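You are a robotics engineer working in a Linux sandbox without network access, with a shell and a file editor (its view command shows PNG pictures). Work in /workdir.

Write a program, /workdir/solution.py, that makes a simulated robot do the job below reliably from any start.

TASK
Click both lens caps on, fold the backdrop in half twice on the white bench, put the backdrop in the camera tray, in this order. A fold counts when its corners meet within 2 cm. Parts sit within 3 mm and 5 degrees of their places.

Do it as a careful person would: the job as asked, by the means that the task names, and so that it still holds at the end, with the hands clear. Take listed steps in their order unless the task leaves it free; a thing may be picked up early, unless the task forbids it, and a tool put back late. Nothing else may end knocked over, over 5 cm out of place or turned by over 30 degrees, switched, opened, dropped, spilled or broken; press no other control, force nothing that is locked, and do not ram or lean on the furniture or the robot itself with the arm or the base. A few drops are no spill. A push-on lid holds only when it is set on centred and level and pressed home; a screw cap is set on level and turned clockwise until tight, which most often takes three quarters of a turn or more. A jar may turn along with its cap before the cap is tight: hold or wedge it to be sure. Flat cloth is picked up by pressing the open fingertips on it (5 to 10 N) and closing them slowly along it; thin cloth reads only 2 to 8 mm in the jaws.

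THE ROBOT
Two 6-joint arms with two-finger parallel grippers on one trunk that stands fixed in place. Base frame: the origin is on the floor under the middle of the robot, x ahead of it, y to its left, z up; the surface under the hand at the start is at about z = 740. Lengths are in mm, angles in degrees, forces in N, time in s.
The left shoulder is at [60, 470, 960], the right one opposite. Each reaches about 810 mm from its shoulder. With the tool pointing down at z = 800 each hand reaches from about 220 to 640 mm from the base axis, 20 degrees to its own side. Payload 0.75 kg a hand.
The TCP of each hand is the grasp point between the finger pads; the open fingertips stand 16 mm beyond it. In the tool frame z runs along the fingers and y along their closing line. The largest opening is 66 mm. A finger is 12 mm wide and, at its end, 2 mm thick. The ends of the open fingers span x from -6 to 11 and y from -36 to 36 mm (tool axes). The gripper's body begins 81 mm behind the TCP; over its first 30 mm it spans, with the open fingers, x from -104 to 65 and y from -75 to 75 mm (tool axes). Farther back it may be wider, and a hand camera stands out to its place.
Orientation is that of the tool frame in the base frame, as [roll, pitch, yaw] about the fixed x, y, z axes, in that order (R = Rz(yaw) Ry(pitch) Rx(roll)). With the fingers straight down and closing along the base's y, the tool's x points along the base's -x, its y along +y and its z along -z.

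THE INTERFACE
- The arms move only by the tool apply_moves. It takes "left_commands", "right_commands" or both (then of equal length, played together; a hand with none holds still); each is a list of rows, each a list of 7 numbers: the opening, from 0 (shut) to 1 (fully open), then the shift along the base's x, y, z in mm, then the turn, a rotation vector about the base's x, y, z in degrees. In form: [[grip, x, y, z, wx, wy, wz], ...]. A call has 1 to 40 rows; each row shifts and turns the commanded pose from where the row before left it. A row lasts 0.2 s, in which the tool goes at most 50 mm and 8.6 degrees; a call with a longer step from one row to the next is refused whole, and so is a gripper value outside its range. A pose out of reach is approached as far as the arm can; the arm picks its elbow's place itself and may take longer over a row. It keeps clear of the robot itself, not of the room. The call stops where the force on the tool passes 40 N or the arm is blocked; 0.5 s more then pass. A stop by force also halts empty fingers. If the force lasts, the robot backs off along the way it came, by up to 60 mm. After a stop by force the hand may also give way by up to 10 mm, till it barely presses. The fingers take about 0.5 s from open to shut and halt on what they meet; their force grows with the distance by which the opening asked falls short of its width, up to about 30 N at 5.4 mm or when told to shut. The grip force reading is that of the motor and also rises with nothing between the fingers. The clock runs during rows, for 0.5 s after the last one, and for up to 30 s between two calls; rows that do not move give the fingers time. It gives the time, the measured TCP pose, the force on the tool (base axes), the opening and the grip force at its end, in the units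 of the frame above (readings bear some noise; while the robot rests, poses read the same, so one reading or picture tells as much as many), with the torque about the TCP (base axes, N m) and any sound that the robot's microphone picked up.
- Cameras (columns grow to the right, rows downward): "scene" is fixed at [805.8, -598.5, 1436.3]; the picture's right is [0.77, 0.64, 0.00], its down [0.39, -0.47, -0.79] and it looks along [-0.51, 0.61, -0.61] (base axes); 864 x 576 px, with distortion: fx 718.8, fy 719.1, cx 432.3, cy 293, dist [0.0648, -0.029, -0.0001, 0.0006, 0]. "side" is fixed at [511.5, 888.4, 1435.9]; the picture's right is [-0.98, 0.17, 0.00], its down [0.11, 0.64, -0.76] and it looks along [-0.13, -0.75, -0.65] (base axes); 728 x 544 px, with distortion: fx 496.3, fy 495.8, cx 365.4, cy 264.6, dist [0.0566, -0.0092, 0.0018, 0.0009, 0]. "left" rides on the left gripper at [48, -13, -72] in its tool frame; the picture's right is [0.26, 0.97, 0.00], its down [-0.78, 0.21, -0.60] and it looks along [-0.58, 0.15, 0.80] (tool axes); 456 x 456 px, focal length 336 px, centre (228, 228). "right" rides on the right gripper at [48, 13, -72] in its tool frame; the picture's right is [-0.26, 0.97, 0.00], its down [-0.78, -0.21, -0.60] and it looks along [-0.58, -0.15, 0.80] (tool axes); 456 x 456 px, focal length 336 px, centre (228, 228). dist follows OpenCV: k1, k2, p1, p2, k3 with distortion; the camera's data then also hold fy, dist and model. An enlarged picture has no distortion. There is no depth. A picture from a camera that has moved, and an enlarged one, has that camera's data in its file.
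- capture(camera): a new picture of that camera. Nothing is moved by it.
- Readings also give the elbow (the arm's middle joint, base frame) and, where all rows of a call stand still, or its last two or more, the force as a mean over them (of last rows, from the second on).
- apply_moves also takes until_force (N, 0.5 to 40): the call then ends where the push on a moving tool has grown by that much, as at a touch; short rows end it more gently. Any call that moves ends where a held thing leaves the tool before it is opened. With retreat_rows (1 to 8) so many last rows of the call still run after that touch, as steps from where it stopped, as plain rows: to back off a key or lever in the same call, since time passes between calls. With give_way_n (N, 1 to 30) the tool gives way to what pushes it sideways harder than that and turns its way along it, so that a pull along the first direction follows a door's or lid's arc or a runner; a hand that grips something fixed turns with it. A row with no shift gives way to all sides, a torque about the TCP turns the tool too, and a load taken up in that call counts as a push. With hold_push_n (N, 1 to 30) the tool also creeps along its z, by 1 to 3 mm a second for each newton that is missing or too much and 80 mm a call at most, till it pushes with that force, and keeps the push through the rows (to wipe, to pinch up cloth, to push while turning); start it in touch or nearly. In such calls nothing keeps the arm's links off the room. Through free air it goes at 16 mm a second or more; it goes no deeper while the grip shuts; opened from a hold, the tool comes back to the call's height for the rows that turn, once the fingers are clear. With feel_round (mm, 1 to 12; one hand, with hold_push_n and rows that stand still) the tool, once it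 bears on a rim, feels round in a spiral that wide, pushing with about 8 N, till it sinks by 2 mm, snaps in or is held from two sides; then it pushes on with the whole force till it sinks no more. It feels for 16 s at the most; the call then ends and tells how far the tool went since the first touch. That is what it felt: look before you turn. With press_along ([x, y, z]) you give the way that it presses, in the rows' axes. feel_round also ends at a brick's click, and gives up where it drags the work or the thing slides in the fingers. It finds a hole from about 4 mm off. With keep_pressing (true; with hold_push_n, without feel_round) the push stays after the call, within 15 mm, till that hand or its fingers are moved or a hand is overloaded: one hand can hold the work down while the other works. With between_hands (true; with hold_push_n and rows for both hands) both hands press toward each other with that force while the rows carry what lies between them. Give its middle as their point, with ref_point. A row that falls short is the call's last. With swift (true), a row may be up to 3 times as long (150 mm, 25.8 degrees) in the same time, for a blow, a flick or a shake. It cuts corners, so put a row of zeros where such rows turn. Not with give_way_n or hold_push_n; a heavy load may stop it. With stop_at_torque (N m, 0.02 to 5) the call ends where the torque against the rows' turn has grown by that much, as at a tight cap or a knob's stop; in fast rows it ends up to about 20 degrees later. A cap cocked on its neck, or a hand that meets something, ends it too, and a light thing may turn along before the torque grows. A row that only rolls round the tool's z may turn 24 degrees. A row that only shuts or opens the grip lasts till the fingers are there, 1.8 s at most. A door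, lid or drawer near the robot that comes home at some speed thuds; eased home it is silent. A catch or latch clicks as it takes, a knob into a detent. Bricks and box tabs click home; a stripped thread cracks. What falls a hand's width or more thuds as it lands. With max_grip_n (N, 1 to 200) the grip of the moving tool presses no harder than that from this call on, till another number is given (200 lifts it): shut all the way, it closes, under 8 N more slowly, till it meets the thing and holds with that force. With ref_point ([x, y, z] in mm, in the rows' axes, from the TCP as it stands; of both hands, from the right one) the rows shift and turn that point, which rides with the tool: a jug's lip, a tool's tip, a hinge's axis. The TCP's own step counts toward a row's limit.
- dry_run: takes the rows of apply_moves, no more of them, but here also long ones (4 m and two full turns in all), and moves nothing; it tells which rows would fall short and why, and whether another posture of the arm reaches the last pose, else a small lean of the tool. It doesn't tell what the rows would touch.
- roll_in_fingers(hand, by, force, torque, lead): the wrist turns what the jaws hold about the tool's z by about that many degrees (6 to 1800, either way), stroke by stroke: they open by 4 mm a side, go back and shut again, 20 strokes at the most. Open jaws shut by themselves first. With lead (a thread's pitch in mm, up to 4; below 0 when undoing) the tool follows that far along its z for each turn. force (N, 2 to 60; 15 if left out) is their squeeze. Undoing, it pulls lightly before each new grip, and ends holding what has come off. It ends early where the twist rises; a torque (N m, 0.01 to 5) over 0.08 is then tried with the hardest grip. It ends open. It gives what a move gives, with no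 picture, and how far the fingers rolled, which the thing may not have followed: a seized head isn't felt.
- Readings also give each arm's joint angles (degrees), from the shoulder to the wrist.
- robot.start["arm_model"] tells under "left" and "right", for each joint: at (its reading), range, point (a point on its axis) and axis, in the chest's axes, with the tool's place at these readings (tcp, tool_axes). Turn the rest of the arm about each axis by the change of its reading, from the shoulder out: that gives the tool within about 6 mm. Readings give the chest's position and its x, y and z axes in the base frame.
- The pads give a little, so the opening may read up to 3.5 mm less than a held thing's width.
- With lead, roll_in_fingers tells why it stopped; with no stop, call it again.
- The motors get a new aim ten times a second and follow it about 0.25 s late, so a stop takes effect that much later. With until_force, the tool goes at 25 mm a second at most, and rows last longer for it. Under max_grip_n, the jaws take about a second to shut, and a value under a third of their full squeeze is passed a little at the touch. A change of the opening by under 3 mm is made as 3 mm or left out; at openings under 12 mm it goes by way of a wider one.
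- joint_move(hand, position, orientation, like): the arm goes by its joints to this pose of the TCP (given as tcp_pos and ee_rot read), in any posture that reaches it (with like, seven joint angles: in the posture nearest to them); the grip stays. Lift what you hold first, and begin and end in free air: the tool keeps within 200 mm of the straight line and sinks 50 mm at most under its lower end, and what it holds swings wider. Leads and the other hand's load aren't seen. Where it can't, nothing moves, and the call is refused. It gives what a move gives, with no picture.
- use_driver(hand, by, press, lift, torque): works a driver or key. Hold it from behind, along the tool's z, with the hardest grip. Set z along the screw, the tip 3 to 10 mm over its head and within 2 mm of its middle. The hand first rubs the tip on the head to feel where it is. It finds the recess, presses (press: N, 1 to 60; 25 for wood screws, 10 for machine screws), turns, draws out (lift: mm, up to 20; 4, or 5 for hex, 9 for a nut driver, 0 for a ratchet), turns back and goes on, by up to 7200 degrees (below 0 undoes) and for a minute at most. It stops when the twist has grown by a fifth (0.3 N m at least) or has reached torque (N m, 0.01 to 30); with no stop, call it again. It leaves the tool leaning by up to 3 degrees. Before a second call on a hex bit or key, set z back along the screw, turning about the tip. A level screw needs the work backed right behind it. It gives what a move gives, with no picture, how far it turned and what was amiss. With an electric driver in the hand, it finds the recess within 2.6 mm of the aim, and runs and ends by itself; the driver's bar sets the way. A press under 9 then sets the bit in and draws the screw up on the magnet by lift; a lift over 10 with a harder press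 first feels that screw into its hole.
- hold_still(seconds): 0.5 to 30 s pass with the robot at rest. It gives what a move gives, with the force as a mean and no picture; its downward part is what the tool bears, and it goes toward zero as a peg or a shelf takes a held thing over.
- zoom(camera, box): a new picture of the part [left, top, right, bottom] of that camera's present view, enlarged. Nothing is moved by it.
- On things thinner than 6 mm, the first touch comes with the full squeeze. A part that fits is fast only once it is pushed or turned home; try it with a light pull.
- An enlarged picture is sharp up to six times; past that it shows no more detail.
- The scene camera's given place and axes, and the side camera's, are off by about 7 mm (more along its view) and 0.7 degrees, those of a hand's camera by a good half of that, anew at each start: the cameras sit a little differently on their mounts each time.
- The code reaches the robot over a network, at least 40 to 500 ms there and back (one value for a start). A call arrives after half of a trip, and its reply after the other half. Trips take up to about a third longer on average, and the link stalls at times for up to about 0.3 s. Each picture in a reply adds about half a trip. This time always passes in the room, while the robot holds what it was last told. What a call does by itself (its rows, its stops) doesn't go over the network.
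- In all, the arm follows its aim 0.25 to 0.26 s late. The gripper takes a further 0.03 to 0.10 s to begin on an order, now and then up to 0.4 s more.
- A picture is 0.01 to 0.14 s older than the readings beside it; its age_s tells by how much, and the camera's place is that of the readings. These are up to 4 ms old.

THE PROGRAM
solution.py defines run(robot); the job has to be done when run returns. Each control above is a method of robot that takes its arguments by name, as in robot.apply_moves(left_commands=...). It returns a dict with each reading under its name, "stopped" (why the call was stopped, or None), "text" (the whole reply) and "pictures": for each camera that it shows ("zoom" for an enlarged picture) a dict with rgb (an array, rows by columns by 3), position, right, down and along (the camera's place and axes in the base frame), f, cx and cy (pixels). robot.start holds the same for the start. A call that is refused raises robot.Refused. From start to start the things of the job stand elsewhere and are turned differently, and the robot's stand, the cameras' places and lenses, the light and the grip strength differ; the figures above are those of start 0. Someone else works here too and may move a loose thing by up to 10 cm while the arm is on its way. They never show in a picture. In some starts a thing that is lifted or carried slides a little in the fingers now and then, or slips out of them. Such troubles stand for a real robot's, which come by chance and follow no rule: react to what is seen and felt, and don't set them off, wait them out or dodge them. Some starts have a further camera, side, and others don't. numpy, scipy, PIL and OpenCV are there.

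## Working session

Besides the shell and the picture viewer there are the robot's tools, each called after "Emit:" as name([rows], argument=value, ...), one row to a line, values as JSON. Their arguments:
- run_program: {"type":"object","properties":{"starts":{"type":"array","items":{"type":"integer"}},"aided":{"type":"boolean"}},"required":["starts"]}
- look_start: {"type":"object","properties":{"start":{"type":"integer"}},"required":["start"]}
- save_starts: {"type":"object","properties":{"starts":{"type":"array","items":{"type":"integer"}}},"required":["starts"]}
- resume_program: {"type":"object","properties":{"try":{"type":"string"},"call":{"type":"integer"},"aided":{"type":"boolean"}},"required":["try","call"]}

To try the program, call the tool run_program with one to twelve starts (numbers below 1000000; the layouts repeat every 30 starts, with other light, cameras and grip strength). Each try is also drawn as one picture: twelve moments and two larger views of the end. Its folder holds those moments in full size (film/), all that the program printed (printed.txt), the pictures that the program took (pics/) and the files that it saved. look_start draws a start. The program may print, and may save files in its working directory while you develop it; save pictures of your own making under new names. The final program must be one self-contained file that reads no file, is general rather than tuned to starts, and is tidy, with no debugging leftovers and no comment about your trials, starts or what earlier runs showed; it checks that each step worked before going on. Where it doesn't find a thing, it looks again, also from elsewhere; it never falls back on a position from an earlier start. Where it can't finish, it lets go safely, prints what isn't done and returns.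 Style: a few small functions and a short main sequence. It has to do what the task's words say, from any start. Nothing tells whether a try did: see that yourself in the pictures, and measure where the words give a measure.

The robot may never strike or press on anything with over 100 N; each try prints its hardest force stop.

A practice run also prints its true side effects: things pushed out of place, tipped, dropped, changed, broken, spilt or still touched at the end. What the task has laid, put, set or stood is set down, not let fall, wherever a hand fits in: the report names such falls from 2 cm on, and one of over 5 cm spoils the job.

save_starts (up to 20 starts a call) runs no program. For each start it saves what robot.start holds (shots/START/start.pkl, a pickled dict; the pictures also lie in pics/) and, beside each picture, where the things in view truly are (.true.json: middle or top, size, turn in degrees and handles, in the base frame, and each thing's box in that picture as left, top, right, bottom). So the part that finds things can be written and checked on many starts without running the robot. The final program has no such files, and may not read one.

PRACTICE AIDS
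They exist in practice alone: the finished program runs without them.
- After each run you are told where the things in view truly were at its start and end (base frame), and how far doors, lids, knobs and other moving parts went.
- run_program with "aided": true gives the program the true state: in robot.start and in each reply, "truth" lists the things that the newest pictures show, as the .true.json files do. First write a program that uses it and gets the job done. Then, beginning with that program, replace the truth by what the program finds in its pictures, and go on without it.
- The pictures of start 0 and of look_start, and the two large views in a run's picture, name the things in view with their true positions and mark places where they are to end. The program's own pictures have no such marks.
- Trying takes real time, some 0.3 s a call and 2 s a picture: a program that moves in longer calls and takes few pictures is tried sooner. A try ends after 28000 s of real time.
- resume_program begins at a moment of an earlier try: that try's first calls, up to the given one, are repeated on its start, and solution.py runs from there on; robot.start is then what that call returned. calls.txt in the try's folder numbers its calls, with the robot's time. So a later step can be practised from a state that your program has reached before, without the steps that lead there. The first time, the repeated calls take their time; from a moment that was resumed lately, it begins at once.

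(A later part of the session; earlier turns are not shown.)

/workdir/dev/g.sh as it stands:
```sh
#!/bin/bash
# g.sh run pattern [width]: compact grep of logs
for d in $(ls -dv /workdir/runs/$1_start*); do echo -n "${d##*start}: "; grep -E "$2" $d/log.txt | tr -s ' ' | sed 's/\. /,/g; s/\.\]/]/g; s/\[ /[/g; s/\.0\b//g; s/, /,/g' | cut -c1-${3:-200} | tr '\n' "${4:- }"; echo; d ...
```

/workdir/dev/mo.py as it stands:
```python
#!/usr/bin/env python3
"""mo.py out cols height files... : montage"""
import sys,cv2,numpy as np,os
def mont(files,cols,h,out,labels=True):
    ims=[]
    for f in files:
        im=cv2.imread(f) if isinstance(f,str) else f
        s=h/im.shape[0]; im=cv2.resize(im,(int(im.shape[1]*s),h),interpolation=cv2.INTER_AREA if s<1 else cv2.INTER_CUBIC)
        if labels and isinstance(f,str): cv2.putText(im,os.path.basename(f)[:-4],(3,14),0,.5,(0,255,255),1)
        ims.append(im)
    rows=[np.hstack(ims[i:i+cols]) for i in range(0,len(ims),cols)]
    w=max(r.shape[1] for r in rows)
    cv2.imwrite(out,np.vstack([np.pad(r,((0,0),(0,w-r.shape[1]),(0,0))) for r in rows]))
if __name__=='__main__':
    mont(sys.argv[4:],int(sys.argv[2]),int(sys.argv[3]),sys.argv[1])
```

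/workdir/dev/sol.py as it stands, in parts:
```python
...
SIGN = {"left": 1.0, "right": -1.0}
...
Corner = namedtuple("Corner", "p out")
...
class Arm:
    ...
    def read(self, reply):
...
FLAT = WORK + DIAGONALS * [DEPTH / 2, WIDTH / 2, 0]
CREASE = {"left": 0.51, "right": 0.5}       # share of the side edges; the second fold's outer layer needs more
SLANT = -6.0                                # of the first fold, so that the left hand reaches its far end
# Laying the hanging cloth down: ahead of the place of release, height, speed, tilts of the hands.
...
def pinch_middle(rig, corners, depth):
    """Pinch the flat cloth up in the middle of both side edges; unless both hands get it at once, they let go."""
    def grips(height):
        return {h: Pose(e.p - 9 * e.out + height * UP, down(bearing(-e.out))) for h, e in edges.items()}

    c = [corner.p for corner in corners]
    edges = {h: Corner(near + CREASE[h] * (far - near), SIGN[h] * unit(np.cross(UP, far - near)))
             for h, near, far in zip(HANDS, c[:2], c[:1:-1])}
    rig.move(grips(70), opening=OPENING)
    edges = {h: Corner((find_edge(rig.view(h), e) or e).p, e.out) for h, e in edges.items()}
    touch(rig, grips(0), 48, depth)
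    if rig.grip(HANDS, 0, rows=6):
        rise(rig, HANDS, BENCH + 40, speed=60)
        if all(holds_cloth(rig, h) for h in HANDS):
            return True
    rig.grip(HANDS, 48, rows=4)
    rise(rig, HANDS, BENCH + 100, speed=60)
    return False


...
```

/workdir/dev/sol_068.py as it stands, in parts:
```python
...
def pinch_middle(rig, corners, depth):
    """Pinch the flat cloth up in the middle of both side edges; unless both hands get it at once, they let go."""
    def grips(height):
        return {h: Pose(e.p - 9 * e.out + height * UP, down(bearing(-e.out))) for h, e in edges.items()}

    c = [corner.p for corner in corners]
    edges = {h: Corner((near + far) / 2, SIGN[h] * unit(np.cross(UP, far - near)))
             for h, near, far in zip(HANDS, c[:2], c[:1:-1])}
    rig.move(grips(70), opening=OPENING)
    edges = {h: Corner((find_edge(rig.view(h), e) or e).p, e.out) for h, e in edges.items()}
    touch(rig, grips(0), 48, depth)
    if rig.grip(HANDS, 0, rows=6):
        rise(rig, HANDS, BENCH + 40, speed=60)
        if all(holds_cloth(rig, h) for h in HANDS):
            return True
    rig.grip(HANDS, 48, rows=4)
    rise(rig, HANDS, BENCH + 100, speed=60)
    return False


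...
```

Emit:
run_program(starts=[134,141,143,148,135,144,75,149,150,151,152,153], aided=true)

```text
start 134: the program ran to its end; ended at 280 s after 186 calls; force stops 0; side effects: none; picture: runs/069_start134/film.png
truly, at the start (base frame, mm): lens cap middle [351.0, -218.0, 747.0], turned -53.0 degrees; lens cap middle [399.0, -361.0, 747.0], turned -82.0 degrees; backdrop middle [495.0, 29.0, 751.0], its own corners [[350.0, 154.0, 741.0], [403.0, -125.0, 741.0], [639.0, -96.0, 741.0], [592.0, 188.0, 741.0]], 53% lying open; white bench top [595.0, 470.0, 740.0], turned -90.0 degrees; backdrop tray top [465.0, 405.0, 744.0], turned -90.0 degrees
truly, at the end (base frame, mm): lens cap middle [529.0, -290.0, 821.0], turned -54.0 degrees; lens cap middle [461.0, -290.0, 821.0], turned -93.0 degrees; backdrop middle [463.0, 398.0, 749.0], its own corners [[536.0, 310.0, 751.0], [542.0, 304.0, 747.0], [540.0, 297.0, 748.0], [542.0, 308.0, 749.0]], 28% lying open; white bench top [595.0, 470.0, 740.0], turned -90.0 degrees; backdrop tray top [465.0, 405.0, 744.0], turned -90.0 degrees; camera tray middle [465.0, 405.0, 757.0], turned -90.0 degrees; stack tube middle [525.0, 610.0, 790.0], turned -90.0 degrees; test slug middle [395.0, 640.0, 752.0], turned -90.0 degrees; test slug middle [375.0, 720.0, 752.0], turned -90.0 degrees; tube bridge middle [515.0, 710.0, 763.0], turned -95.0 degrees; filter bowl middle [575.0, -630.0, 790.0], turned -90.0 degrees

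start 141: the program ran to its end; ended at 275 s after 191 calls; force stops 0; side effects: none; picture: runs/069_start141/film.png
truly, at the start (base frame, mm): lens cap middle [489.0, -148.0, 747.0], turned -97.0 degrees; lens cap middle [358.0, -327.0, 747.0], turned -76.0 degrees; backdrop middle [495.0, 29.0, 751.0], its own corners [[350.0, 154.0, 741.0], [403.0, -125.0, 741.0], [639.0, -96.0, 741.0], [592.0, 188.0, 741.0]], 53% lying open; white bench top [595.0, 470.0, 740.0], turned -90.0 degrees; backdrop tray top [465.0, 405.0, 744.0], turned -90.0 degrees; camera tray middle [465.0, 405.0, 757.0], turned -90.0 degrees
truly, at the end (base frame, mm): lens cap middle [529.0, -290.0, 821.0], turned -36.0 degrees; lens cap middle [461.0, -290.0, 821.0], turned -76.0 degrees; backdrop middle [460.0, 402.0, 749.0], its own corners [[540.0, 319.0, 750.0], [545.0, 313.0, 746.0], [545.0, 312.0, 748.0], [546.0, 320.0, 749.0]], 27% lying open; white bench top [595.0, 470.0, 740.0], turned -90.0 degrees; backdrop tray top [465.0, 405.0, 744.0], turned -90.0 degrees; camera tray middle [465.0, 405.0, 757.0], turned -90.0 degrees; stack tube middle [525.0, 610.0, 790.0], turned -90.0 degrees; test slug middle [395.0, 640.0, 752.0], turned -90.0 degrees; test slug middle [375.0, 720.0, 752.0], turned -90.0 degrees; tube bridge middle [515.0, 710.0, 763.0], turned -95.0 degrees; filter bowl middle [575.0, -630.0, 790.0], turned -90.0 degrees

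start 143: the program ran to its end; ended at 258 s after 197 calls; force stops 0; side effects: none; picture: runs/069_start143/film.png
truly, at the start (base frame, mm): lens cap middle [377.0, -188.0, 747.0], turned -100.0 degrees; lens cap middle [295.0, -289.0, 747.0], turned -64.0 degrees; backdrop middle [495.0, 29.0, 751.0], its own corners [[350.0, 154.0, 741.0], [403.0, -125.0, 741.0], [639.0, -96.0, 741.0], [592.0, 188.0, 741.0]], 53% lying open; white bench top [595.0, 470.0, 740.0], turned -90.0 degrees; backdrop tray top [465.0, 405.0, 744.0], turned -90.0 degrees; camera tray middle [465.0, 405.0, 757.0], turned -90.0 degrees
truly, at the end (base frame, mm): lens cap middle [461.0, -290.0, 821.0], turned -99.0 degrees; lens cap middle [529.0, -290.0, 821.0], turned -62.0 degrees; backdrop middle [463.0, 404.0, 750.0], its own corners [[528.0, 309.0, 750.0], [543.0, 308.0, 747.0], [541.0, 305.0, 748.0], [540.0, 315.0, 749.0]], 26% lying open; white bench top [595.0, 470.0, 740.0], turned -90.0 degrees; backdrop tray top [465.0, 405.0, 744.0], turned -90.0 degrees; camera tray middle [465.0, 405.0, 757.0], turned -90.0 degrees; stack tube middle [525.0, 610.0, 790.0], turned -90.0 degrees; test slug middle [395.0, 640.0, 752.0], turned -90.0 degrees; test slug middle [375.0, 720.0, 752.0], turned -90.0 degrees; tube bridge middle [515.0, 710.0, 763.0], turned -95.0 degrees; filter bowl middle [575.0, -630.0, 790.0], turned -90.0 degrees

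start 148: the program ran to its end; ended at 269 s after 186 calls; force stops 0; side effects: none; picture: runs/069_start148/film.png
truly, at the start (base frame, mm): lens cap middle [503.0, -205.0, 747.0], turned -91.0 degrees; lens cap middle [356.0, -198.0, 747.0], turned -123.0 degrees; backdrop middle [495.0, 29.0, 751.0], its own corners [[350.0, 154.0, 741.0], [403.0, -125.0, 741.0], [639.0, -96.0, 741.0], [592.0, 188.0, 741.0]], 53% lying open; white bench top [595.0, 470.0, 740.0], turned -90.0 degrees; backdrop tray top [465.0, 405.0, 744.0], turned -90.0 degrees; camera tray middle [465.0, 405.0, 757.0], turned -90.0 degrees
truly, at the end (base frame, mm): lens cap middle [461.0, -290.0, 821.0], turned -11.0 degrees; lens cap middle [529.0, -290.0, 821.0], turned -123.0 degrees; backdrop middle [458.0, 405.0, 750.0], its own corners [[535.0, 320.0, 750.0], [540.0, 315.0, 746.0], [541.0, 313.0, 747.0], [542.0, 318.0, 749.0]], 27% lying open; white bench top [595.0, 470.0, 740.0], turned -90.0 degrees; backdrop tray top [465.0, 405.0, 744.0], turned -90.0 degrees; camera tray middle [465.0, 405.0, 757.0], turned -90.0 degrees; stack tube middle [525.0, 610.0, 790.0], turned -90.0 degrees; test slug middle [395.0, 640.0, 752.0], turned -90.0 degrees; tube bridge middle [515.0, 710.0, 763.0], turned -95.0 degrees; test slug middle [375.0, 720.0, 752.0], turned -90.0 degrees; filter bowl middle [575.0, -630.0, 790.0], turned -90.0 degrees

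start 135: the program ran to its end; ended at 265 s after 198 calls; force stops 0; side effects: none; picture: runs/069_start135/film.png
truly, at the start (base frame, mm): lens cap middle [468.0, -151.0, 747.0], turned -68.0 degrees; lens cap middle [386.0, -282.0, 747.0], turned -95.0 degrees; backdrop middle [495.0, 29.0, 751.0], its own corners [[350.0, 154.0, 741.0], [403.0, -125.0, 741.0], [639.0, -96.0, 741.0], [592.0, 188.0, 741.0]], 53% lying open; white bench top [595.0, 470.0, 740.0], turned -90.0 degrees; backdrop tray top [465.0, 405.0, 744.0], turned -90.0 degrees; camera tray middle [465.0, 405.0, 757.0], turned -90.0 degrees
truly, at the end (base frame, mm): lens cap middle [529.0, -290.0, 821.0], turned -12.0 degrees; lens cap middle [461.0, -290.0, 821.0], turned -100.0 degrees; backdrop middle [465.0, 408.0, 749.0], its own corners [[530.0, 299.0, 746.0], [539.0, 317.0, 745.0], [533.0, 306.0, 747.0], [538.0, 315.0, 748.0]], 26% lying open; white bench top [595.0, 470.0, 740.0], turned -90.0 degrees; backdrop tray top [465.0, 405.0, 744.0], turned -90.0 degrees; camera tray middle [465.0, 405.0, 757.0], turned -90.0 degrees; stack tube middle [525.0, 610.0, 790.0], turned -90.0 degrees; test slug middle [395.0, 640.0, 752.0], turned -90.0 degrees; test slug middle [375.0, 720.0, 752.0], turned -90.0 degrees; tube bridge middle [515.0, 710.0, 763.0], turned -95.0 degrees; filter bowl middle [575.0, -630.0, 790.0], turned -90.0 degrees

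start 144: the program ran to its end; ended at 305 s after 190 calls; force stops 0; side effects: none; picture: runs/069_start144/film.png
truly, at the start (base frame, mm): lens cap middle [410.0, -165.0, 747.0], turned -57.0 degrees; lens cap middle [333.0, -223.0, 747.0], turned -97.0 degrees; backdrop middle [495.0, 29.0, 751.0], its own corners [[350.0, 154.0, 741.0], [403.0, -125.0, 741.0], [639.0, -96.0, 741.0], [592.0, 188.0, 741.0]], 53% lying open; white bench top [595.0, 470.0, 740.0], turned -90.0 degrees; backdrop tray top [465.0, 405.0, 744.0], turned -90.0 degrees; camera tray middle [465.0, 405.0, 757.0], turned -90.0 degrees
truly, at the end (base frame, mm): lens cap middle [529.0, -290.0, 821.0], turned -117.0 degrees; lens cap middle [461.0, -290.0, 821.0], turned -97.0 degrees; backdrop middle [464.0, 401.0, 749.0], its own corners [[539.0, 314.0, 750.0], [544.0, 307.0, 746.0], [542.0, 303.0, 748.0], [545.0, 315.0, 748.0]], 27% lying open; white bench top [595.0, 470.0, 740.0], turned -90.0 degrees; backdrop tray top [465.0, 406.0, 744.0], turned -90.0 degrees; camera tray middle [465.0, 406.0, 757.0], turned -90.0 degrees; stack tube middle [525.0, 610.0, 790.0], turned -90.0 degrees; test slug middle [395.0, 640.0, 752.0], turned -90.0 degrees; tube bridge middle [515.0, 710.0, 763.0], turned -95.0 degrees; test slug middle [375.0, 720.0, 752.0], turned -90.0 degrees; filter bowl middle [575.0, -630.0, 790.0], turned -90.0 degrees

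start 75: the program ran to its end; ended at 299 s after 190 calls; force stops 0; side effects: none; picture: runs/069_start75/film.png
truly, at the start (base frame, mm): lens cap middle [468.0, -151.0, 747.0], turned -68.0 degrees; lens cap middle [386.0, -282.0, 747.0], turned -95.0 degrees; backdrop middle [495.0, 29.0, 751.0], its own corners [[350.0, 154.0, 741.0], [403.0, -125.0, 741.0], [639.0, -96.0, 741.0], [592.0, 188.0, 741.0]], 53% lying open; white bench top [595.0, 470.0, 740.0], turned -90.0 degrees; backdrop tray top [465.0, 405.0, 744.0], turned -90.0 degrees; camera tray middle [465.0, 405.0, 757.0], turned -90.0 degrees
truly, at the end (base frame, mm): lens cap middle [529.0, -290.0, 821.0], turned -12.0 degrees; lens cap middle [461.0, -290.0, 821.0], turned -97.0 degrees; backdrop middle [459.0, 407.0, 749.0], its own corners [[528.0, 313.0, 750.0], [539.0, 311.0, 746.0], [539.0, 310.0, 748.0], [538.0, 320.0, 749.0]], 27% lying open; white bench top [595.0, 470.0, 740.0], turned -90.0 degrees; backdrop tray top [465.0, 406.0, 744.0], turned -90.0 degrees; camera tray middle [465.0, 406.0, 757.0], turned -90.0 degrees; stack tube middle [525.0, 610.0, 790.0], turned -90.0 degrees; test slug middle [395.0, 640.0, 752.0], turned -90.0 degrees; tube bridge middle [515.0, 710.0, 763.0], turned -95.0 degrees; test slug middle [375.0, 720.0, 752.0], turned -90.0 degrees; filter bowl middle [575.0, -630.0, 790.0], turned -90.0 degrees

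start 149: the program ran to its end; ended at 251 s after 198 calls; force stops 0; side effects: none; picture: runs/069_start149/film.png
truly, at the start (base frame, mm): lens cap middle [498.0, -178.0, 747.0], turned -109.0 degrees; lens cap middle [300.0, -213.0, 747.0], turned -57.0 degrees; backdrop middle [495.0, 29.0, 751.0], its own corners [[350.0, 154.0, 741.0], [403.0, -125.0, 741.0], [639.0, -96.0, 741.0], [592.0, 188.0, 741.0]], 53% lying open; white bench top [595.0, 470.0, 740.0], turned -90.0 degrees; backdrop tray top [465.0, 405.0, 744.0], turned -90.0 degrees; camera tray middle [465.0, 405.0, 757.0], turned -90.0 degrees
truly, at the end (base frame, mm): lens cap middle [461.0, -290.0, 821.0], turned -58.0 degrees; lens cap middle [529.0, -290.0, 821.0], turned -57.0 degrees; backdrop middle [460.0, 407.0, 750.0], its own corners [[527.0, 310.0, 750.0], [534.0, 309.0, 746.0], [532.0, 307.0, 747.0], [536.0, 316.0, 748.0]], 28% lying open; white bench top [595.0, 470.0, 740.0], turned -90.0 degrees; backdrop tray top [465.0, 406.0, 744.0], turned -90.0 degrees; camera tray middle [465.0, 406.0, 757.0], turned -90.0 degrees; stack tube middle [525.0, 610.0, 790.0], turned -90.0 degrees; test slug middle [395.0, 640.0, 752.0], turned -90.0 degrees; tube bridge middle [515.0, 710.0, 763.0], turned -95.0 degrees; test slug middle [375.0, 720.0, 752.0], turned -90.0 degrees; filter bowl middle [575.0, -630.0, 790.0], turned -90.0 degrees

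start 150: the program ran to its end; ended at 239 s after 186 calls; force stops 0; side effects: none; picture: runs/069_start150/film.png
truly, at the start (base frame, mm): lens cap middle [328.0, -154.0, 747.0], turned -96.0 degrees; lens cap middle [311.0, -340.0, 747.0], turned -103.0 degrees; backdrop middle [495.0, 29.0, 751.0], its own corners [[350.0, 154.0, 741.0], [403.0, -125.0, 741.0], [639.0, -96.0, 741.0], [592.0, 188.0, 741.0]], 53% lying open; white bench top [595.0, 470.0, 740.0], turned -90.0 degrees; backdrop tray top [465.0, 405.0, 744.0], turned -90.0 degrees; camera tray middle [465.0, 405.0, 757.0], turned -90.0 degrees
truly, at the end (base frame, mm): lens cap middle [529.0, -290.0, 821.0], turned -97.0 degrees; lens cap middle [461.0, -290.0, 821.0], turned -103.0 degrees; backdrop middle [460.0, 401.0, 750.0], its own corners [[536.0, 315.0, 750.0], [543.0, 311.0, 746.0], [544.0, 307.0, 748.0], [543.0, 316.0, 749.0]], 27% lying open; white bench top [595.0, 470.0, 740.0], turned -90.0 degrees; backdrop tray top [465.0, 405.0, 744.0], turned -90.0 degrees; camera tray middle [465.0, 405.0, 757.0], turned -90.0 degrees; stack tube middle [525.0, 610.0, 790.0], turned -90.0 degrees; test slug middle [395.0, 640.0, 752.0], turned -90.0 degrees; test slug middle [375.0, 720.0, 752.0], turned -90.0 degrees; tube bridge middle [515.0, 710.0, 763.0], turned -95.0 degrees; filter bowl middle [575.0, -630.0, 790.0], turned -90.0 degrees

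start 151: the program ran to its end; ended at 227 s after 188 calls; force stops 0; side effects: none; picture: runs/069_start151/film.png
truly, at the start (base frame, mm): lens cap middle [291.0, -140.0, 747.0], turned -85.0 degrees; lens cap middle [406.0, -206.0, 747.0], turned -119.0 degrees; backdrop middle [495.0, 29.0, 751.0], its own corners [[350.0, 154.0, 741.0], [403.0, -125.0, 741.0], [639.0, -96.0, 741.0], [592.0, 188.0, 741.0]], 53% lying open; white bench top [595.0, 470.0, 740.0], turned -90.0 degrees; backdrop tray top [465.0, 405.0, 744.0], turned -90.0 degrees; camera tray middle [465.0, 405.0, 757.0], turned -90.0 degrees
truly, at the end (base frame, mm): lens cap middle [529.0, -290.0, 821.0], turned -76.0 degrees; lens cap middle [461.0, -290.0, 821.0], turned -101.0 degrees; backdrop middle [455.0, 411.0, 749.0], its own corners [[521.0, 312.0, 749.0], [532.0, 319.0, 746.0], [530.0, 315.0, 747.0], [526.0, 316.0, 749.0]], 26% lying open; white bench top [595.0, 470.0, 740.0], turned -90.0 degrees; backdrop tray top [465.0, 405.0, 744.0], turned -90.0 degrees; camera tray middle [465.0, 405.0, 757.0], turned -90.0 degrees; stack tube middle [525.0, 610.0, 790.0], turned -90.0 degrees; test slug middle [395.0, 640.0, 752.0], turned -90.0 degrees; test slug middle [375.0, 720.0, 752.0], turned -90.0 degrees; tube bridge middle [515.0, 710.0, 763.0], turned -95.0 degrees; filter bowl middle [575.0, -630.0, 790.0], turned -90.0 degrees

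start 152: the program ran to its end; ended at 269 s after 210 calls; force stops 0; side effects: none; picture: runs/069_start152/film.png
truly, at the start (base frame, mm): lens cap middle [368.0, -241.0, 747.0], turned -97.0 degrees; lens cap middle [296.0, -319.0, 747.0], turned -55.0 degrees; backdrop middle [495.0, 29.0, 751.0], its own corners [[350.0, 154.0, 741.0], [403.0, -125.0, 741.0], [639.0, -96.0, 741.0], [592.0, 188.0, 741.0]], 53% lying open; white bench top [595.0, 470.0, 740.0], turned -90.0 degrees; backdrop tray top [465.0, 405.0, 744.0], turned -90.0 degrees; camera tray middle [465.0, 405.0, 757.0], turned -90.0 degrees
truly, at the end (base frame, mm): lens cap middle [461.0, -290.0, 821.0], turned -101.0 degrees; lens cap middle [529.0, -290.0, 821.0], turned -56.0 degrees; backdrop middle [460.0, 400.0, 750.0], its own corners [[523.0, 291.0, 748.0], [528.0, 302.0, 745.0], [523.0, 293.0, 746.0], [532.0, 307.0, 748.0]], 26% lying open; white bench top [595.0, 470.0, 740.0], turned -90.0 degrees; backdrop tray top [465.0, 405.0, 744.0], turned -90.0 degrees; camera tray middle [465.0, 405.0, 757.0], turned -90.0 degrees; stack tube middle [525.0, 610.0, 790.0], turned -90.0 degrees; test slug middle [395.0, 640.0, 752.0], turned -90.0 degrees; test slug middle [375.0, 720.0, 752.0], turned -90.0 degrees; tube bridge middle [515.0, 710.0, 763.0], turned -95.0 degrees; filter bowl middle [575.0, -630.0, 790.0], turned -90.0 degrees

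start 153: the program ran to its end; ended at 240 s after 189 calls; force stops 0; side effects: none; picture: runs/069_start153/film.png
truly, at the start (base frame, mm): lens cap middle [406.0, -155.0, 747.0], turned -75.0 degrees; lens cap middle [300.0, -248.0, 747.0], turned -113.0 degrees; backdrop middle [495.0, 29.0, 751.0], its own corners [[350.0, 154.0, 741.0], [403.0, -125.0, 741.0], [639.0, -96.0, 741.0], [592.0, 188.0, 741.0]], 53% lying open; white bench top [595.0, 470.0, 740.0], turned -90.0 degrees; backdrop tray top [465.0, 405.0, 744.0], turned -90.0 degrees; camera tray middle [465.0, 405.0, 757.0], turned -90.0 degrees
truly, at the end (base frame, mm): lens cap middle [529.0, -290.0, 821.0], turned -146.0 degrees; lens cap middle [461.0, -290.0, 821.0], turned -104.0 degrees; backdrop middle [452.0, 413.0, 749.0], its own corners [[529.0, 319.0, 749.0], [526.0, 319.0, 745.0], [530.0, 318.0, 747.0], [532.0, 323.0, 748.0]], 27% lying open; white bench top [595.0, 470.0, 740.0], turned -90.0 degrees; backdrop tray top [465.0, 405.0, 744.0], turned -90.0 degrees; camera tray middle [465.0, 405.0, 757.0], turned -90.0 degrees; stack tube middle [525.0, 610.0, 790.0], turned -90.0 degrees; test slug middle [395.0, 640.0, 752.0], turned -90.0 degrees; tube bridge middle [515.0, 710.0, 763.0], turned -95.0 degrees; test slug middle [375.0, 720.0, 752.0], turned -90.0 degrees; filter bowl middle [575.0, -630.0, 790.0], turned -90.0 degrees
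```

```bash
cd /workdir; dev/g.sh 069 '^REP (folded|end)|TROUBLE' 110; dev/g.sh 069 '^PAIR' 40; for s in 135 152 143 ; do echo == $s; grep -E '^(OVER|FOLLOW|REP|W |MV)' runs/069_start$s/log.txt | cut -c1-130; done
```

```text
75: REP folded 16 [[-7,-4],[-1,2],[1,-2],[6,5]] at [564,-182,743] REP end 12 [[-11,2],[0,0],[0,0],[-1,10]] at [539,310,748] 
134: REP folded 8 [[-4,-1],[-1,3],[1,-3],[2,3]] at [564,-173,744] REP end 14 [[-5,10],[1,4],[-1,-4],[1,8]] at [540,297,748] 
135: REP folded 40 [[0,-25],[-3,15],[3,-15],[11,-8]] at [543,-191,742] REP end 20 [[-6,-12],[3,6],[-3,-6],[2,4]] at [533,306,747] 
141: REP folded 10 [[-6,-2],[0,3],[0,-3],[3,3]] at [559,-171,744] REP end 9 [[-5,6],[0,0],[0,0],[1,8]] at [545,312,748] 
143: REP folded 18 [[-9,-7],[1,4],[-1,-4],[5,5]] at [554,-185,743] REP end 15 [[-14,2],[1,2],[-1,-2],[-2,8]] at [541,305,748] 
144: REP folded 11 [[-4,-2],[0,3],[0,-3],[5,5]] at [557,-177,743] REP end 12 [[-4,9],[1,2],[-1,-2],[2,10]] at [542,303,748] 
148: REP folded 8 [[-4,-3],[0,3],[0,-3],[3,1]] at [561,-182,743] REP end 10 [[-6,6],[0,1],[0,-1],[2,4]] at [541,313,747] 
149: REP folded 14 [[-4,-8],[0,4],[0,-4],[6,2]] at [562,-183,743] REP end 11 [[-6,2],[1,1],[-1,-1],[3,8]] at [532,307,747] 
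150: REP folded 9 [[-6,-3],[-1,3],[1,-3],[1,2]] at [558,-172,743] REP end 11 [[-8,6],[0,2],[0,-2],[0,7]] at [544,307,748] 
151: REP folded 18 [[-9,-10],[1,5],[-1,-5],[-3,-4]] at [563,-176,743] REP end 13 [[-10,-5],[1,2],[-1,-2],[-5,-1]] at [530,315,747] 
152: REP folded 37 [[2,-22],[-5,14],[5,-14],[12,-8]] at [548,-187,741] REP end 18 [[-2,-6],[2,4],[-2,-4],[6,10]] at [523,293,746] 
153: REP folded 9 [[-2,-5],[-2,3],[2,-3],[4,1]] at [551,-185,743] REP end 8 [[1,0],[-2,0],[2,0],[4,4]] at [530,318,747] 
75: PAIR [-2,4] [-1,3] 
134: PAIR [-2,6] [0,5] 
135: PAIR [-2,6] [-18,29] 
141: PAIR [-3,5] [-1,5] 
143: PAIR [-4,5] [4,7] 
144: PAIR [-3,5] [1,4] 
148: PAIR [-6,5] [-1,6] 
149: PAIR [-2,5] [0,5] 
150: PAIR [-3,5] [-1,6] 
151: PAIR [-4,5] [2,7] 
152: PAIR [-4,4] [-21,27] 
153: PAIR [-3,6] [-3,6] 
== 135
REP prestroke 405 [[19, 393], [-9, 12], [9, -12], [23, 387]] at [545, -183, 758]
REP stroked 394 [[10, 380], [-4, 14], [4, -14], [15, 369]] at [543, -188, 743]
OVER [43. 48.] [[34, 34], [45, 49], [-8, 27]] hand [-101.   28.   18.]
REP prestroke 67 [[38, 20], [-4, 14], [4, -14], [49, 35]] at [542, -188, 743]
REP stroked 58 [[37, 15], [-4, 15], [4, -15], [42, 29]] at [545, -190, 742]
FOLLOW [ 2. -2.] [ -3. -10.]
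OVER [39. 42.] [[32, 29], [38, 43], [-8, 29]] hand [-105.   31.   17.]
OVER [18. 18.] [[10, 3], [17, 18], [-7, 28]] hand [-122.   15.   34.]
OVER [17. 18.] [[10, 3], [17, 18], [-7, 28]] hand [-122.   15.   34.]
OVER [7. 8.] [[-3, -9], [9, 8], [-6, 31]] hand [-133.   11.   33.]
OVER [7. 8.] [[-3, -9], [9, 8], [-6, 31]] hand [-133.   11.   33.]
OVER [7. 8.] [[-3, -9], [9, 8], [-6, 31]] hand [-133.   11.   33.]
REP matched 40 [[0, -25], [-3, 15], [3, -15], [12, -7]] at [542, -192, 742]
REP folded 40 [[0, -25], [-3, 15], [3, -15], [11, -8]] at [543, -191, 742]
REP scooped 39 [[-2, -24], [-2, 15], [2, -15], [10, -9]] at [541, -199, 742]
W 8.3 aside -1
MV [468. 107. 778.] w 8.2 [[63, -162, -37], [60, -124, -37], [68, -153, -36], [74, -145, -31]] U-15
MV [468. 214. 790.] w 8.2 [[60, -154, -49], [58, -116, -49], [66, -146, -48], [72, -137, -44]] U-14
MV [467. 283. 792.] w 8.2 [[57, -158, -51], [56, -119, -51], [62, -149, -50], [69, -141, -46]] U-16
MV [468. 343. 791.] w 8.2 [[67, -160, -50], [64, -121, -50], [72, -151, -50], [78, -141, -49]] U-14
MV [466. 393. 787.] w 8.2 [[74, -154, -31], [74, -127, -28], [77, -148, -30], [82, -143, -20]] U-11
MV [464. 437. 777.] w 8.3 [[65, -158, -6], [76, -147, -32], [69, -158, -25], [75, -150, -26]] U-2
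MV [463. 467. 766.] w 8.3 [[67, -169, -20], [76, -150, -21], [70, -162, -19], [75, -153, -18]] U-5
MV [455. 479. 879.] w 56.3 [[75, -180, -133], [84, -162, -134], [78, -173, -132], [83, -164, -131]] U-4
REP end 20 [[-6, -12], [3, 6], [-3, -6], [2, 4]] at [533, 306, 747]
== 152
REP prestroke 403 [[10, 391], [-10, 11], [10, -11], [14, 388]] at [544, -176, 757]
REP stroked 393 [[-1, 379], [-5, 14], [5, -14], [5, 370]] at [545, -180, 741]
OVER [34. 47.] [[24, 36], [36, 48], [-10, 27]] hand [-110.   30.   22.]
REP prestroke 60 [[28, 22], [-5, 14], [5, -14], [41, 34]] at [543, -180, 742]
REP stroked 49 [[27, 13], [-5, 14], [5, -14], [33, 26]] at [549, -186, 741]
FOLLOW [ 3. -6.] [-6. -4.]
OVER [28. 38.] [[21, 27], [27, 40], [-11, 28]] hand [-116.   38.   19.]
OVER [16. 12.] [[7, -2], [16, 12], [-10, 28]] hand [-122.   16.   42.]
OVER [16. 12.] [[7, -2], [16, 12], [-10, 28]] hand [-122.   16.   42.]
OVER [11. 10.] [[1, -5], [11, 8], [-10, 28]] hand [-132.   16.   33.]
OVER [7. 7.] [[-3, -8], [6, 6], [-10, 28]] hand [-137.   17.   26.]
OVER [7. 7.] [[-3, -8], [6, 6], [-10, 28]] hand [-137.   17.   26.]
REP matched 37 [[2, -22], [-5, 14], [5, -14], [11, -8]] at [548, -187, 742]
REP folded 37 [[2, -22], [-5, 14], [5, -14], [12, -8]] at [548, -187, 741]
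REP scooped 37 [[1, -22], [-4, 15], [4, -15], [11, -9]] at [546, -194, 741]
W 7.8 aside -3
MV [471. 100. 780.] w 7.8 [[58, -155, -39], [53, -123, -39], [63, -151, -38], [68, -141, -34]] U-11
MV [476. 206. 790.] w 7.8 [[55, -151, -49], [50, -118, -49], [60, -146, -48], [65, -137, -44]] U-12
MV [472. 276. 787.] w 7.8 [[52, -156, -46], [47, -123, -46], [57, -151, -45], [63, -142, -41]] U-12
MV [472. 334. 786.] w 7.8 [[55, -158, -45], [49, -125, -45], [59, -153, -45], [65, -143, -42]] U-12
MV [472. 384. 784.] w 7.8 [[60, -147, -41], [51, -116, -36], [62, -146, -42], [68, -140, -28]] U-12
MV [473. 430. 774.] w 7.6 [[49, -152, 3], [54, -151, -16], [49, -151, -3], [58, -148, -14]] U1
MV [473. 460. 766.] w 7.6 [[50, -169, -18], [55, -158, -21], [50, -168, -20], [59, -154, -18]] U2
MV [475. 475. 881.] w 55.7 [[48, -184, -133], [53, -173, -136], [48, -182, -135], [57, -168, -133]] U2
REP end 18 [[-2, -6], [2, 4], [-2, -4], [6, 10]] at [523, 293, 746]
== 143
OVER [32. 34.] [[17, 21], [33, 34], [3, 7]] hand [-108.   21.   26.]
REP prestroke 47 [[15, 17], [2, 4], [-2, -4], [31, 30]] at [542, -180, 744]
REP stroked 28 [[6, 7], [1, 4], [-1, -4], [16, 19]] at [554, -184, 743]
FOLLOW [11. -2.] [-8. -7.]
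OVER [18. 22.] [[7, 10], [17, 22], [1, 7]] hand [-121.   24.   22.]
OVER [13. 16.] [[1, 4], [11, 16], [0, 7]] hand [-122.   18.   31.]
OVER [13. 16.] [[1, 4], [11, 16], [0, 7]] hand [-122.   18.   31.]
OVER [7. 9.] [[-9, -5], [6, 9], [1, 7]] hand [-129.   13.   34.]
OVER [7. 8.] [[-9, -5], [6, 9], [1, 7]] hand [-129.   13.   34.]
OVER [7. 8.] [[-9, -5], [6, 9], [1, 7]] hand [-129.   13.   34.]
REP matched 20 [[-9, -9], [1, 4], [-1, -4], [5, 5]] at [554, -185, 743]
REP folded 18 [[-9, -7], [1, 4], [-1, -4], [5, 5]] at [554, -185, 743]
REP scooped 19 [[-10, -7], [1, 4], [-1, -4], [5, 5]] at [554, -189, 743]
W 8.7 aside -3
MV [474. 104. 777.] w 8.7 [[56, -143, -31], [71, -139, -35], [71, -147, -34], [71, -136, -32]] U4
MV [476. 211. 790.] w 8.7 [[52, -138, -44], [67, -134, -48], [67, -142, -47], [67, -131, -45]] U4
MV [476. 279. 789.] w 8.7 [[51, -142, -43], [66, -139, -47], [66, -146, -46], [66, -136, -44]] U4
MV [477. 338. 789.] w 8.7 [[52, -145, -43], [68, -141, -48], [67, -149, -47], [67, -138, -45]] U4
MV [474. 387. 787.] w 8.7 [[61, -140, -12], [71, -131, -37], [73, -132, -35], [72, -134, -11]] U-6
MV [475. 431. 777.] w 8.7 [[52, -149, -19], [67, -150, -24], [65, -152, -21], [64, -145, -23]] U4
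MV [474. 463. 768.] w 8.7 [[54, -154, -18], [69, -156, -21], [68, -158, -20], [66, -148, -19]] U6
MV [472. 471. 884.] w 55.8 [[56, -162, -134], [71, -163, -137], [69, -166, -136], [68, -156, -135]] U6
REP end 15 [[-14, 2], [1, 2], [-1, -2], [-2, 8]] at [541, 305, 748]
```

```bash
cd /workdir; for s in 135 152; do grep -E '^(FOUR|PINCH|PAIR|LOW|CHECK)|touch' runs/069_start$s/log.txt | cut -c1-140 | sed -n '3,30p' | grep -v "^CHECK [cps]" | tail -14; ls runs/069_start$s/*.png | xargs -n1 basename | tr '\n' ' '; echo; done; python3 dev/mo.py m.png 4 330 runs/069_start135/p0[2-4]*.png runs/069_start135/p*_folded.png runs/069_start152/p0[2-4]*.png runs/069_start152/p*_folded.png; grep -h PAIR runs/06[5-9]_start*/log.txt | awk '{print}' | tr -d 'PAIR' | tr '\n' ';' | tr -s ' '
```

```text
 112.2 touch     l p[600.5 196.1 742.7] lag[-1.4  2.4  0.5] F[-16.1   8.5   5.8] w0.0
 112.2 touch     r p[ 371.5 -131.6  743.4] lag[ 1.1 -1.1 11.9] F[-6.8 -7.8 13.1] w0.0
FOUR [391. 332. 400. 330.] [[3, 3], [5, 5], [7, 7], [2, 7]]
CHECK flat 100 t 117.8
 127.7 touch     l p[460.4 205.6 741.2] lag[ 1.1 -2.6 12.3] F[ 3.3 -3.1 17.9] w48.7
 127.7 touch     r p[ 458.8 -162.9  744. ] lag[ 2.2  0.8 17.5] F[-9.1 -6.8 16.2] w47.8
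PINCH True [2.5, 2.4]
PAIR [-2.  6.] [-18.  29.]
CHECK lay1 116 t 150.6
LOW None [[-26.0, 13.0, -1.0], [-10.0, -12.0, 16.0]]
 163.9 touch     r p[ 535.3 -115.9  744.9] lag[ 2.6  0.8 13.1] F[-1.3 -0.3  8.8] w0.0
LOW [-7. -7.] [[-17.0, 12.0, -1.0], [-12.0, -17.0, 1.0]]
 187.2 touch     r p[ 546.6 -102.6  748.2] lag[ 3.4 -1.2 14.8] F[-9.3 -8.1 11. ] w0.0
 226.3 touch     l p[535.4  15.3 760. ] lag[-5.   0.9 -8.6] F[-8.3  6.9  4.8] w44.0
film.png p01_capped.png p02_low.png p03_low.png p04_over.png p05_over.png p06_over.png p07_over.png p08_over.png p09_over.png p10_over.png p11_folded.png p12_packet.png p13_tray.png p14_packet.png p15_end.png p16_tray.png 
 126.4 touch     l p[602.1 198.6 742.2] lag[-1.3  1.9  2.8] F[-0.8  0.1  3.7] w0.0
 126.4 touch     r p[ 371.9 -135.9  744. ] lag[ 2.4  1.1 14.9] F[-3.9 -2.  11.7] w0.0
FOUR [393. 330. 400. 329.] [[8, 4], [7, 1], [8, 3], [6, 5]]
CHECK flat 111 t 132.2
 141.8 touch     l p[457.9 203.8 741.2] lag[-3.8  0.3  7.3] F[-10.1   6.1  13.5] w48.3
 141.8 touch     r p[ 456.1 -164.2  743.7] lag[ 3.1 -1.4 19.6] F[-11.   -8.4  16.9] w48.1
PINCH True [2.3, 2.3]
PAIR [-4.  4.] [-21.  27.]
CHECK lay1 127 t 159.6
LOW None [[-26.0, 19.0, -1.0], [-8.0, -5.0, 15.0]]
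 172.5 touch     r p[ 532.3 -115.2  745.1] lag[ 2.1 -2.6 11.5] F[-5.4 -3.9  7.4] w0.0
LOW [ 1. -6.] [[-15.0, 19.0, -1.0], [-7.0, -9.0, -1.0]]
 196.2 touch     r p[ 541.1 -100.2  748.1] lag[ 0.1 -0.6 14.1] F[-9.6 -6.7 10.7] w0.0
 236.0 touch     l p[541.5  17.8 760.7] lag[-5.3  3.4 -7.4] F[-14.5   9.1   9.1] w43.5
film.png p01_capped.png p02_low.png p03_low.png p04_over.png p05_over.png p06_over.png p07_over.png p08_over.png p09_over.png p10_over.png p11_folded.png p12_packet.png p13_tray.png p14_packet.png p15_end.png p16_tray.png 
 [-2. 5.] [-1. 3.]; [0. 5.] [1. 4.]; [-1. 6.] [-1. 4.]; [-5. 5.] [0. 5.]; [-5. 4.] [0. 4.]; [-2. 6.] [0. 4.]; [-4. 7.] [-1. 5.]; [-1. 5.] [-1. 4.]; [-1. 5.] [-2. 5.]; [-38. 23.] [ 2. 18.]; [-2. 5.] [-2. 4.]; [-2. 4.] [-1. 3.]; [-3. 4.] [0. 3.]; [-3. 6.] [1. 5.]; [-3. 5.] [-1. 4.]; [-2. 5.] [1. 3.]; [-4. 6.] [-6. 3.]; [0. 7.] [0. 5.]; [-4. 4.] [-2. 4.]; [-3. 5.] [4. 8.]; [-2. 6.] [0. 4.]; [-6. 4.] [-2. 5.]; [-2. 6.] [1. 4.]; [-4. 6.] [-3. 3.]; [-1. 7.] [0. 4.]; [-6. 7.] [0. 5.]; [-2. 5.] [0. 5.]; [-5. 4.] [-3. 4.]; [-3. 5.] [1. 4.]; [-1. 5.] [1. 6.]; [-5. 5.] [-2. 4.]; [-4. 6.] [0. 5.]; [-2. 5.] [0. 3.]; [-2. 6.] [0. 5.]; [-2. 6.] [-18. 29.]; [-3. 5.] [-1. 5.]; [-4. 5.] [4. 7.]; [-3. 5.] [1. 4.]; [-6. 5.] [-1. 6.]; [-2. 5.] [0. 5.]; [-3. 5.] [-1. 6.]; [-4. 5.] [2. 7.]; [-4. 4.] [-21. 27.]; [-3. 6.] [-3. 6.]; [-2. 4.] [-1. 3.];
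```

View /workdir/m.png

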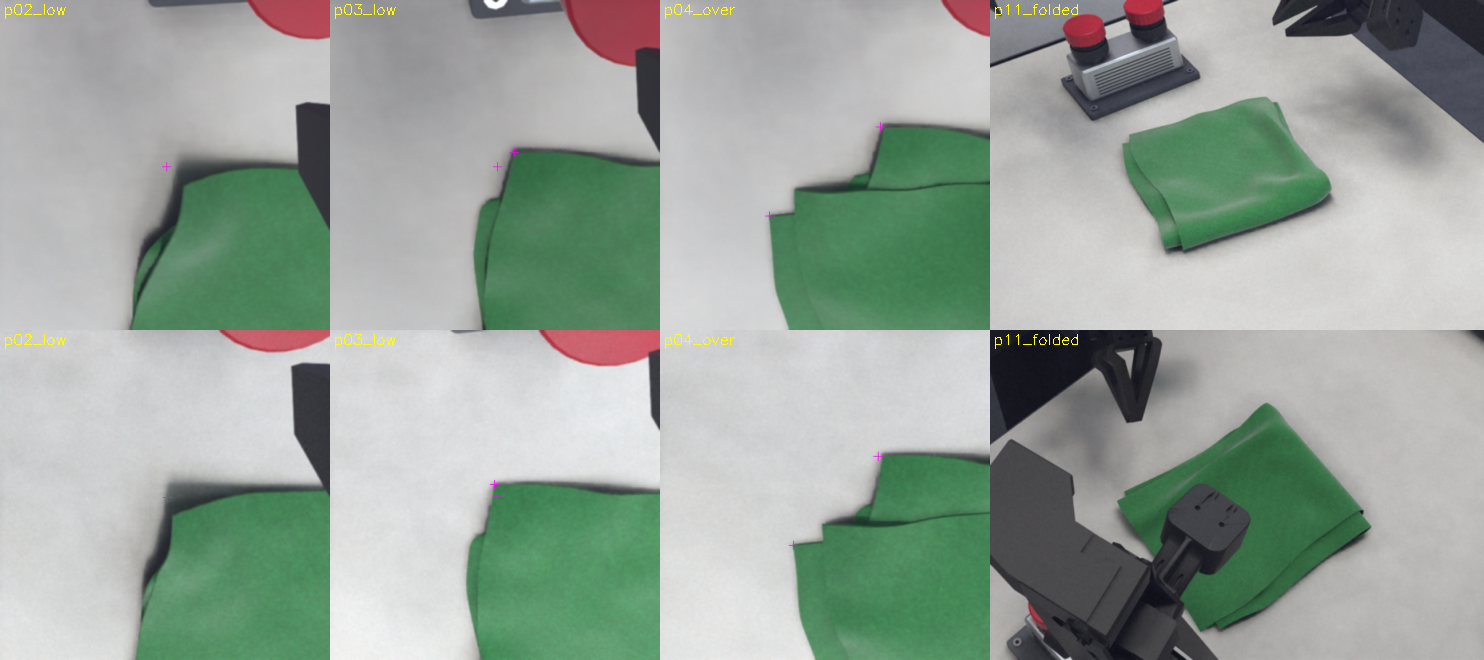

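```bash
cd /workdir; python3 - <<'E'
import glob,re,collections,numpy as np
R=collections.defaultdict(list)
for f in sorted(glob.glob('runs/*/log.txt')):
    for l in open(f):
        if l.startswith('PAIR'):
            v=[float(x) for x in re.findall(r'-?\d+\.?\d*',l)]
            if len(v)==4: R[f[5:8]].append((f.split('start')[1].split('/')[0],v))
for k,v in R.items(): print(k,len(v),[(s,[int(x) for x in p]) for s,p in v if max(np.hypot(*p[:2]),np.hypot(*p[2:]))>13])
E
```

```text
036 12 []
037 12 []
040 12 []
041 12 [('12', [-1, 6, -19, 25])]
042 11 []
046 12 []
047 12 []
049 11 [('60', [-14, 17, -1, 12]), ('78', [-1, 17, 22, 17])]
054 1 []
055 1 []
056 1 []
057 1 [('60', [-26, 18, 0, 12])]
059 12 [('84', [-19, 18, 8, 16])]
060 12 []
061 12 [('60', [-1, 5, -11, 17])]
062 12 []
063 12 []
064 12 []
066 12 [('130', [-38, 23, 2, 18])]
067 9 []
068 12 []
069 12 [('135', [-2, 6, -18, 29]), ('152', [-4, 4, -21, 27])]
```

```bash
cd /workdir; python3 - <<'E'
s=open('dev/sol.py').read()
def rep(a,b):
    global s
    assert s.count(a)==1,a
    s=s.replace(a,b)
rep("CREASE = {\"left\": 0.51, \"right\": 0.5}       # share of the side edges; the second fold's outer layer needs more\n","")
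rep("edges = {h: Corner(near + CREASE[h] * (far - near), SIGN[h]","edges = {h: Corner((near + far) / 2, SIGN[h]")
open('dev/sol.py','w').write(s)
E
cp dev/sol.py dev/sol_070.py; diff dev/sol_068.py dev/sol_070.py; grep -H TROUBLE runs/0[4-6]*/log.txt | sed -E 's#runs/##; s#/log.txt:TROUBLE##' | cut -c1-130; echo; for d in runs/06[0-9]_start*; do [ -f $d/log.txt ] && echo "$(grep -c '^PICK' $d/log.txt) $(grep -c '^PRESS' $d/log.txt) $(grep -c '^SLIDE' $d/log.txt)"; done | sort | uniq -c; grep -h EVENT runs/06[0-9]*/log.txt | sed -E 's/call [0-9]+ t [0-9.]+//' | cut -c1-110 | sed -E 's/[0-9.]+/N/g' | sort | uniq -c | sort -rn | head
```

```text
596c596
< MATCH = ((22, 16, 0), (22, 16, 0), (5, 3, 0), (7, 5, 0), (7, 5, 0))
---
> MATCH = ((22, 16, 0), (22, 16, 0), (5, 6, 0), (7, 8, 0), (7, 8, 0))
736c736
<     return next((p for p in picks if norm(p - under) < 18), under + 5 * axes[:, 0])
---
>     return next((p for p in picks if norm(p - under) < 15), under + 5 * axes[:, 0])
823c823
< DRAW = ((-305, 62, 50), (-197, 70, 46), (-127, 68, 45), (-67, 62, 45), (-17, 50, 45), (23, 40, 38), (50, 29, 32))
---
> DRAW = ((-305, 62, 50), (-197, 70, 46), (-127, 68, 45), (-67, 62, 45), (-17, 50, 45), (28, 40, 38), (60, 29, 32))
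041_start12 folding the backdrop the folds came out uneven
041_start8 putting the backdrop in the tray the backdrop does not lie inside the tray
042_start24 capping the lenses no loose lens cap was found
046_start45 folding the backdrop the folds came out uneven
049_start75 capping the lenses a lens cap would not click on
049_start77 putting the backdrop in the tray the folds shifted on the way to the tray
049_start78 putting the backdrop in the tray the backdrop does not lie inside the tray
061_start60 the corners of the first fold do not meet
061_start90 the corners of the first fold do not meet
062_start60 folding the backdrop the free corner of the second fold was not seen
062_start77 putting the backdrop in the tray the folds shifted on the way to the tray
062_start92 folding the backdrop the free corner of the second fold was not seen
066_start130 folding the backdrop the folds came out uneven
068_start141 putting the backdrop in the tray the backdrop does not lie inside the tray

     12 0 0 0
     73 2 2 2
      2 2 2 3
     17 3 2 2
      1 3 2 4
    186 EVENT  stopped in row N (right hand): it sank and bears again, or is held from two sides; the commanded pose i
     15 EVENT  None left hand out of reach, approached as far as the arm can: row N (row N: joint N at its end (N is a
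      5 EVENT  None left hand out of reach, approached as far as the arm can: row N (row N: joint N, N at its end (N i
      1 EVENT  stopped in row N (right hand): the held thing left the tool; the commanded pose is now the measured one
      1 EVENT  stopped in row N (left hand): the force on the tool changed by as much as was asked; the commanded pose
      1 EVENT  None right hand out of reach, approached as far as the arm can: row N (row N: joint N at its end (N is 
```

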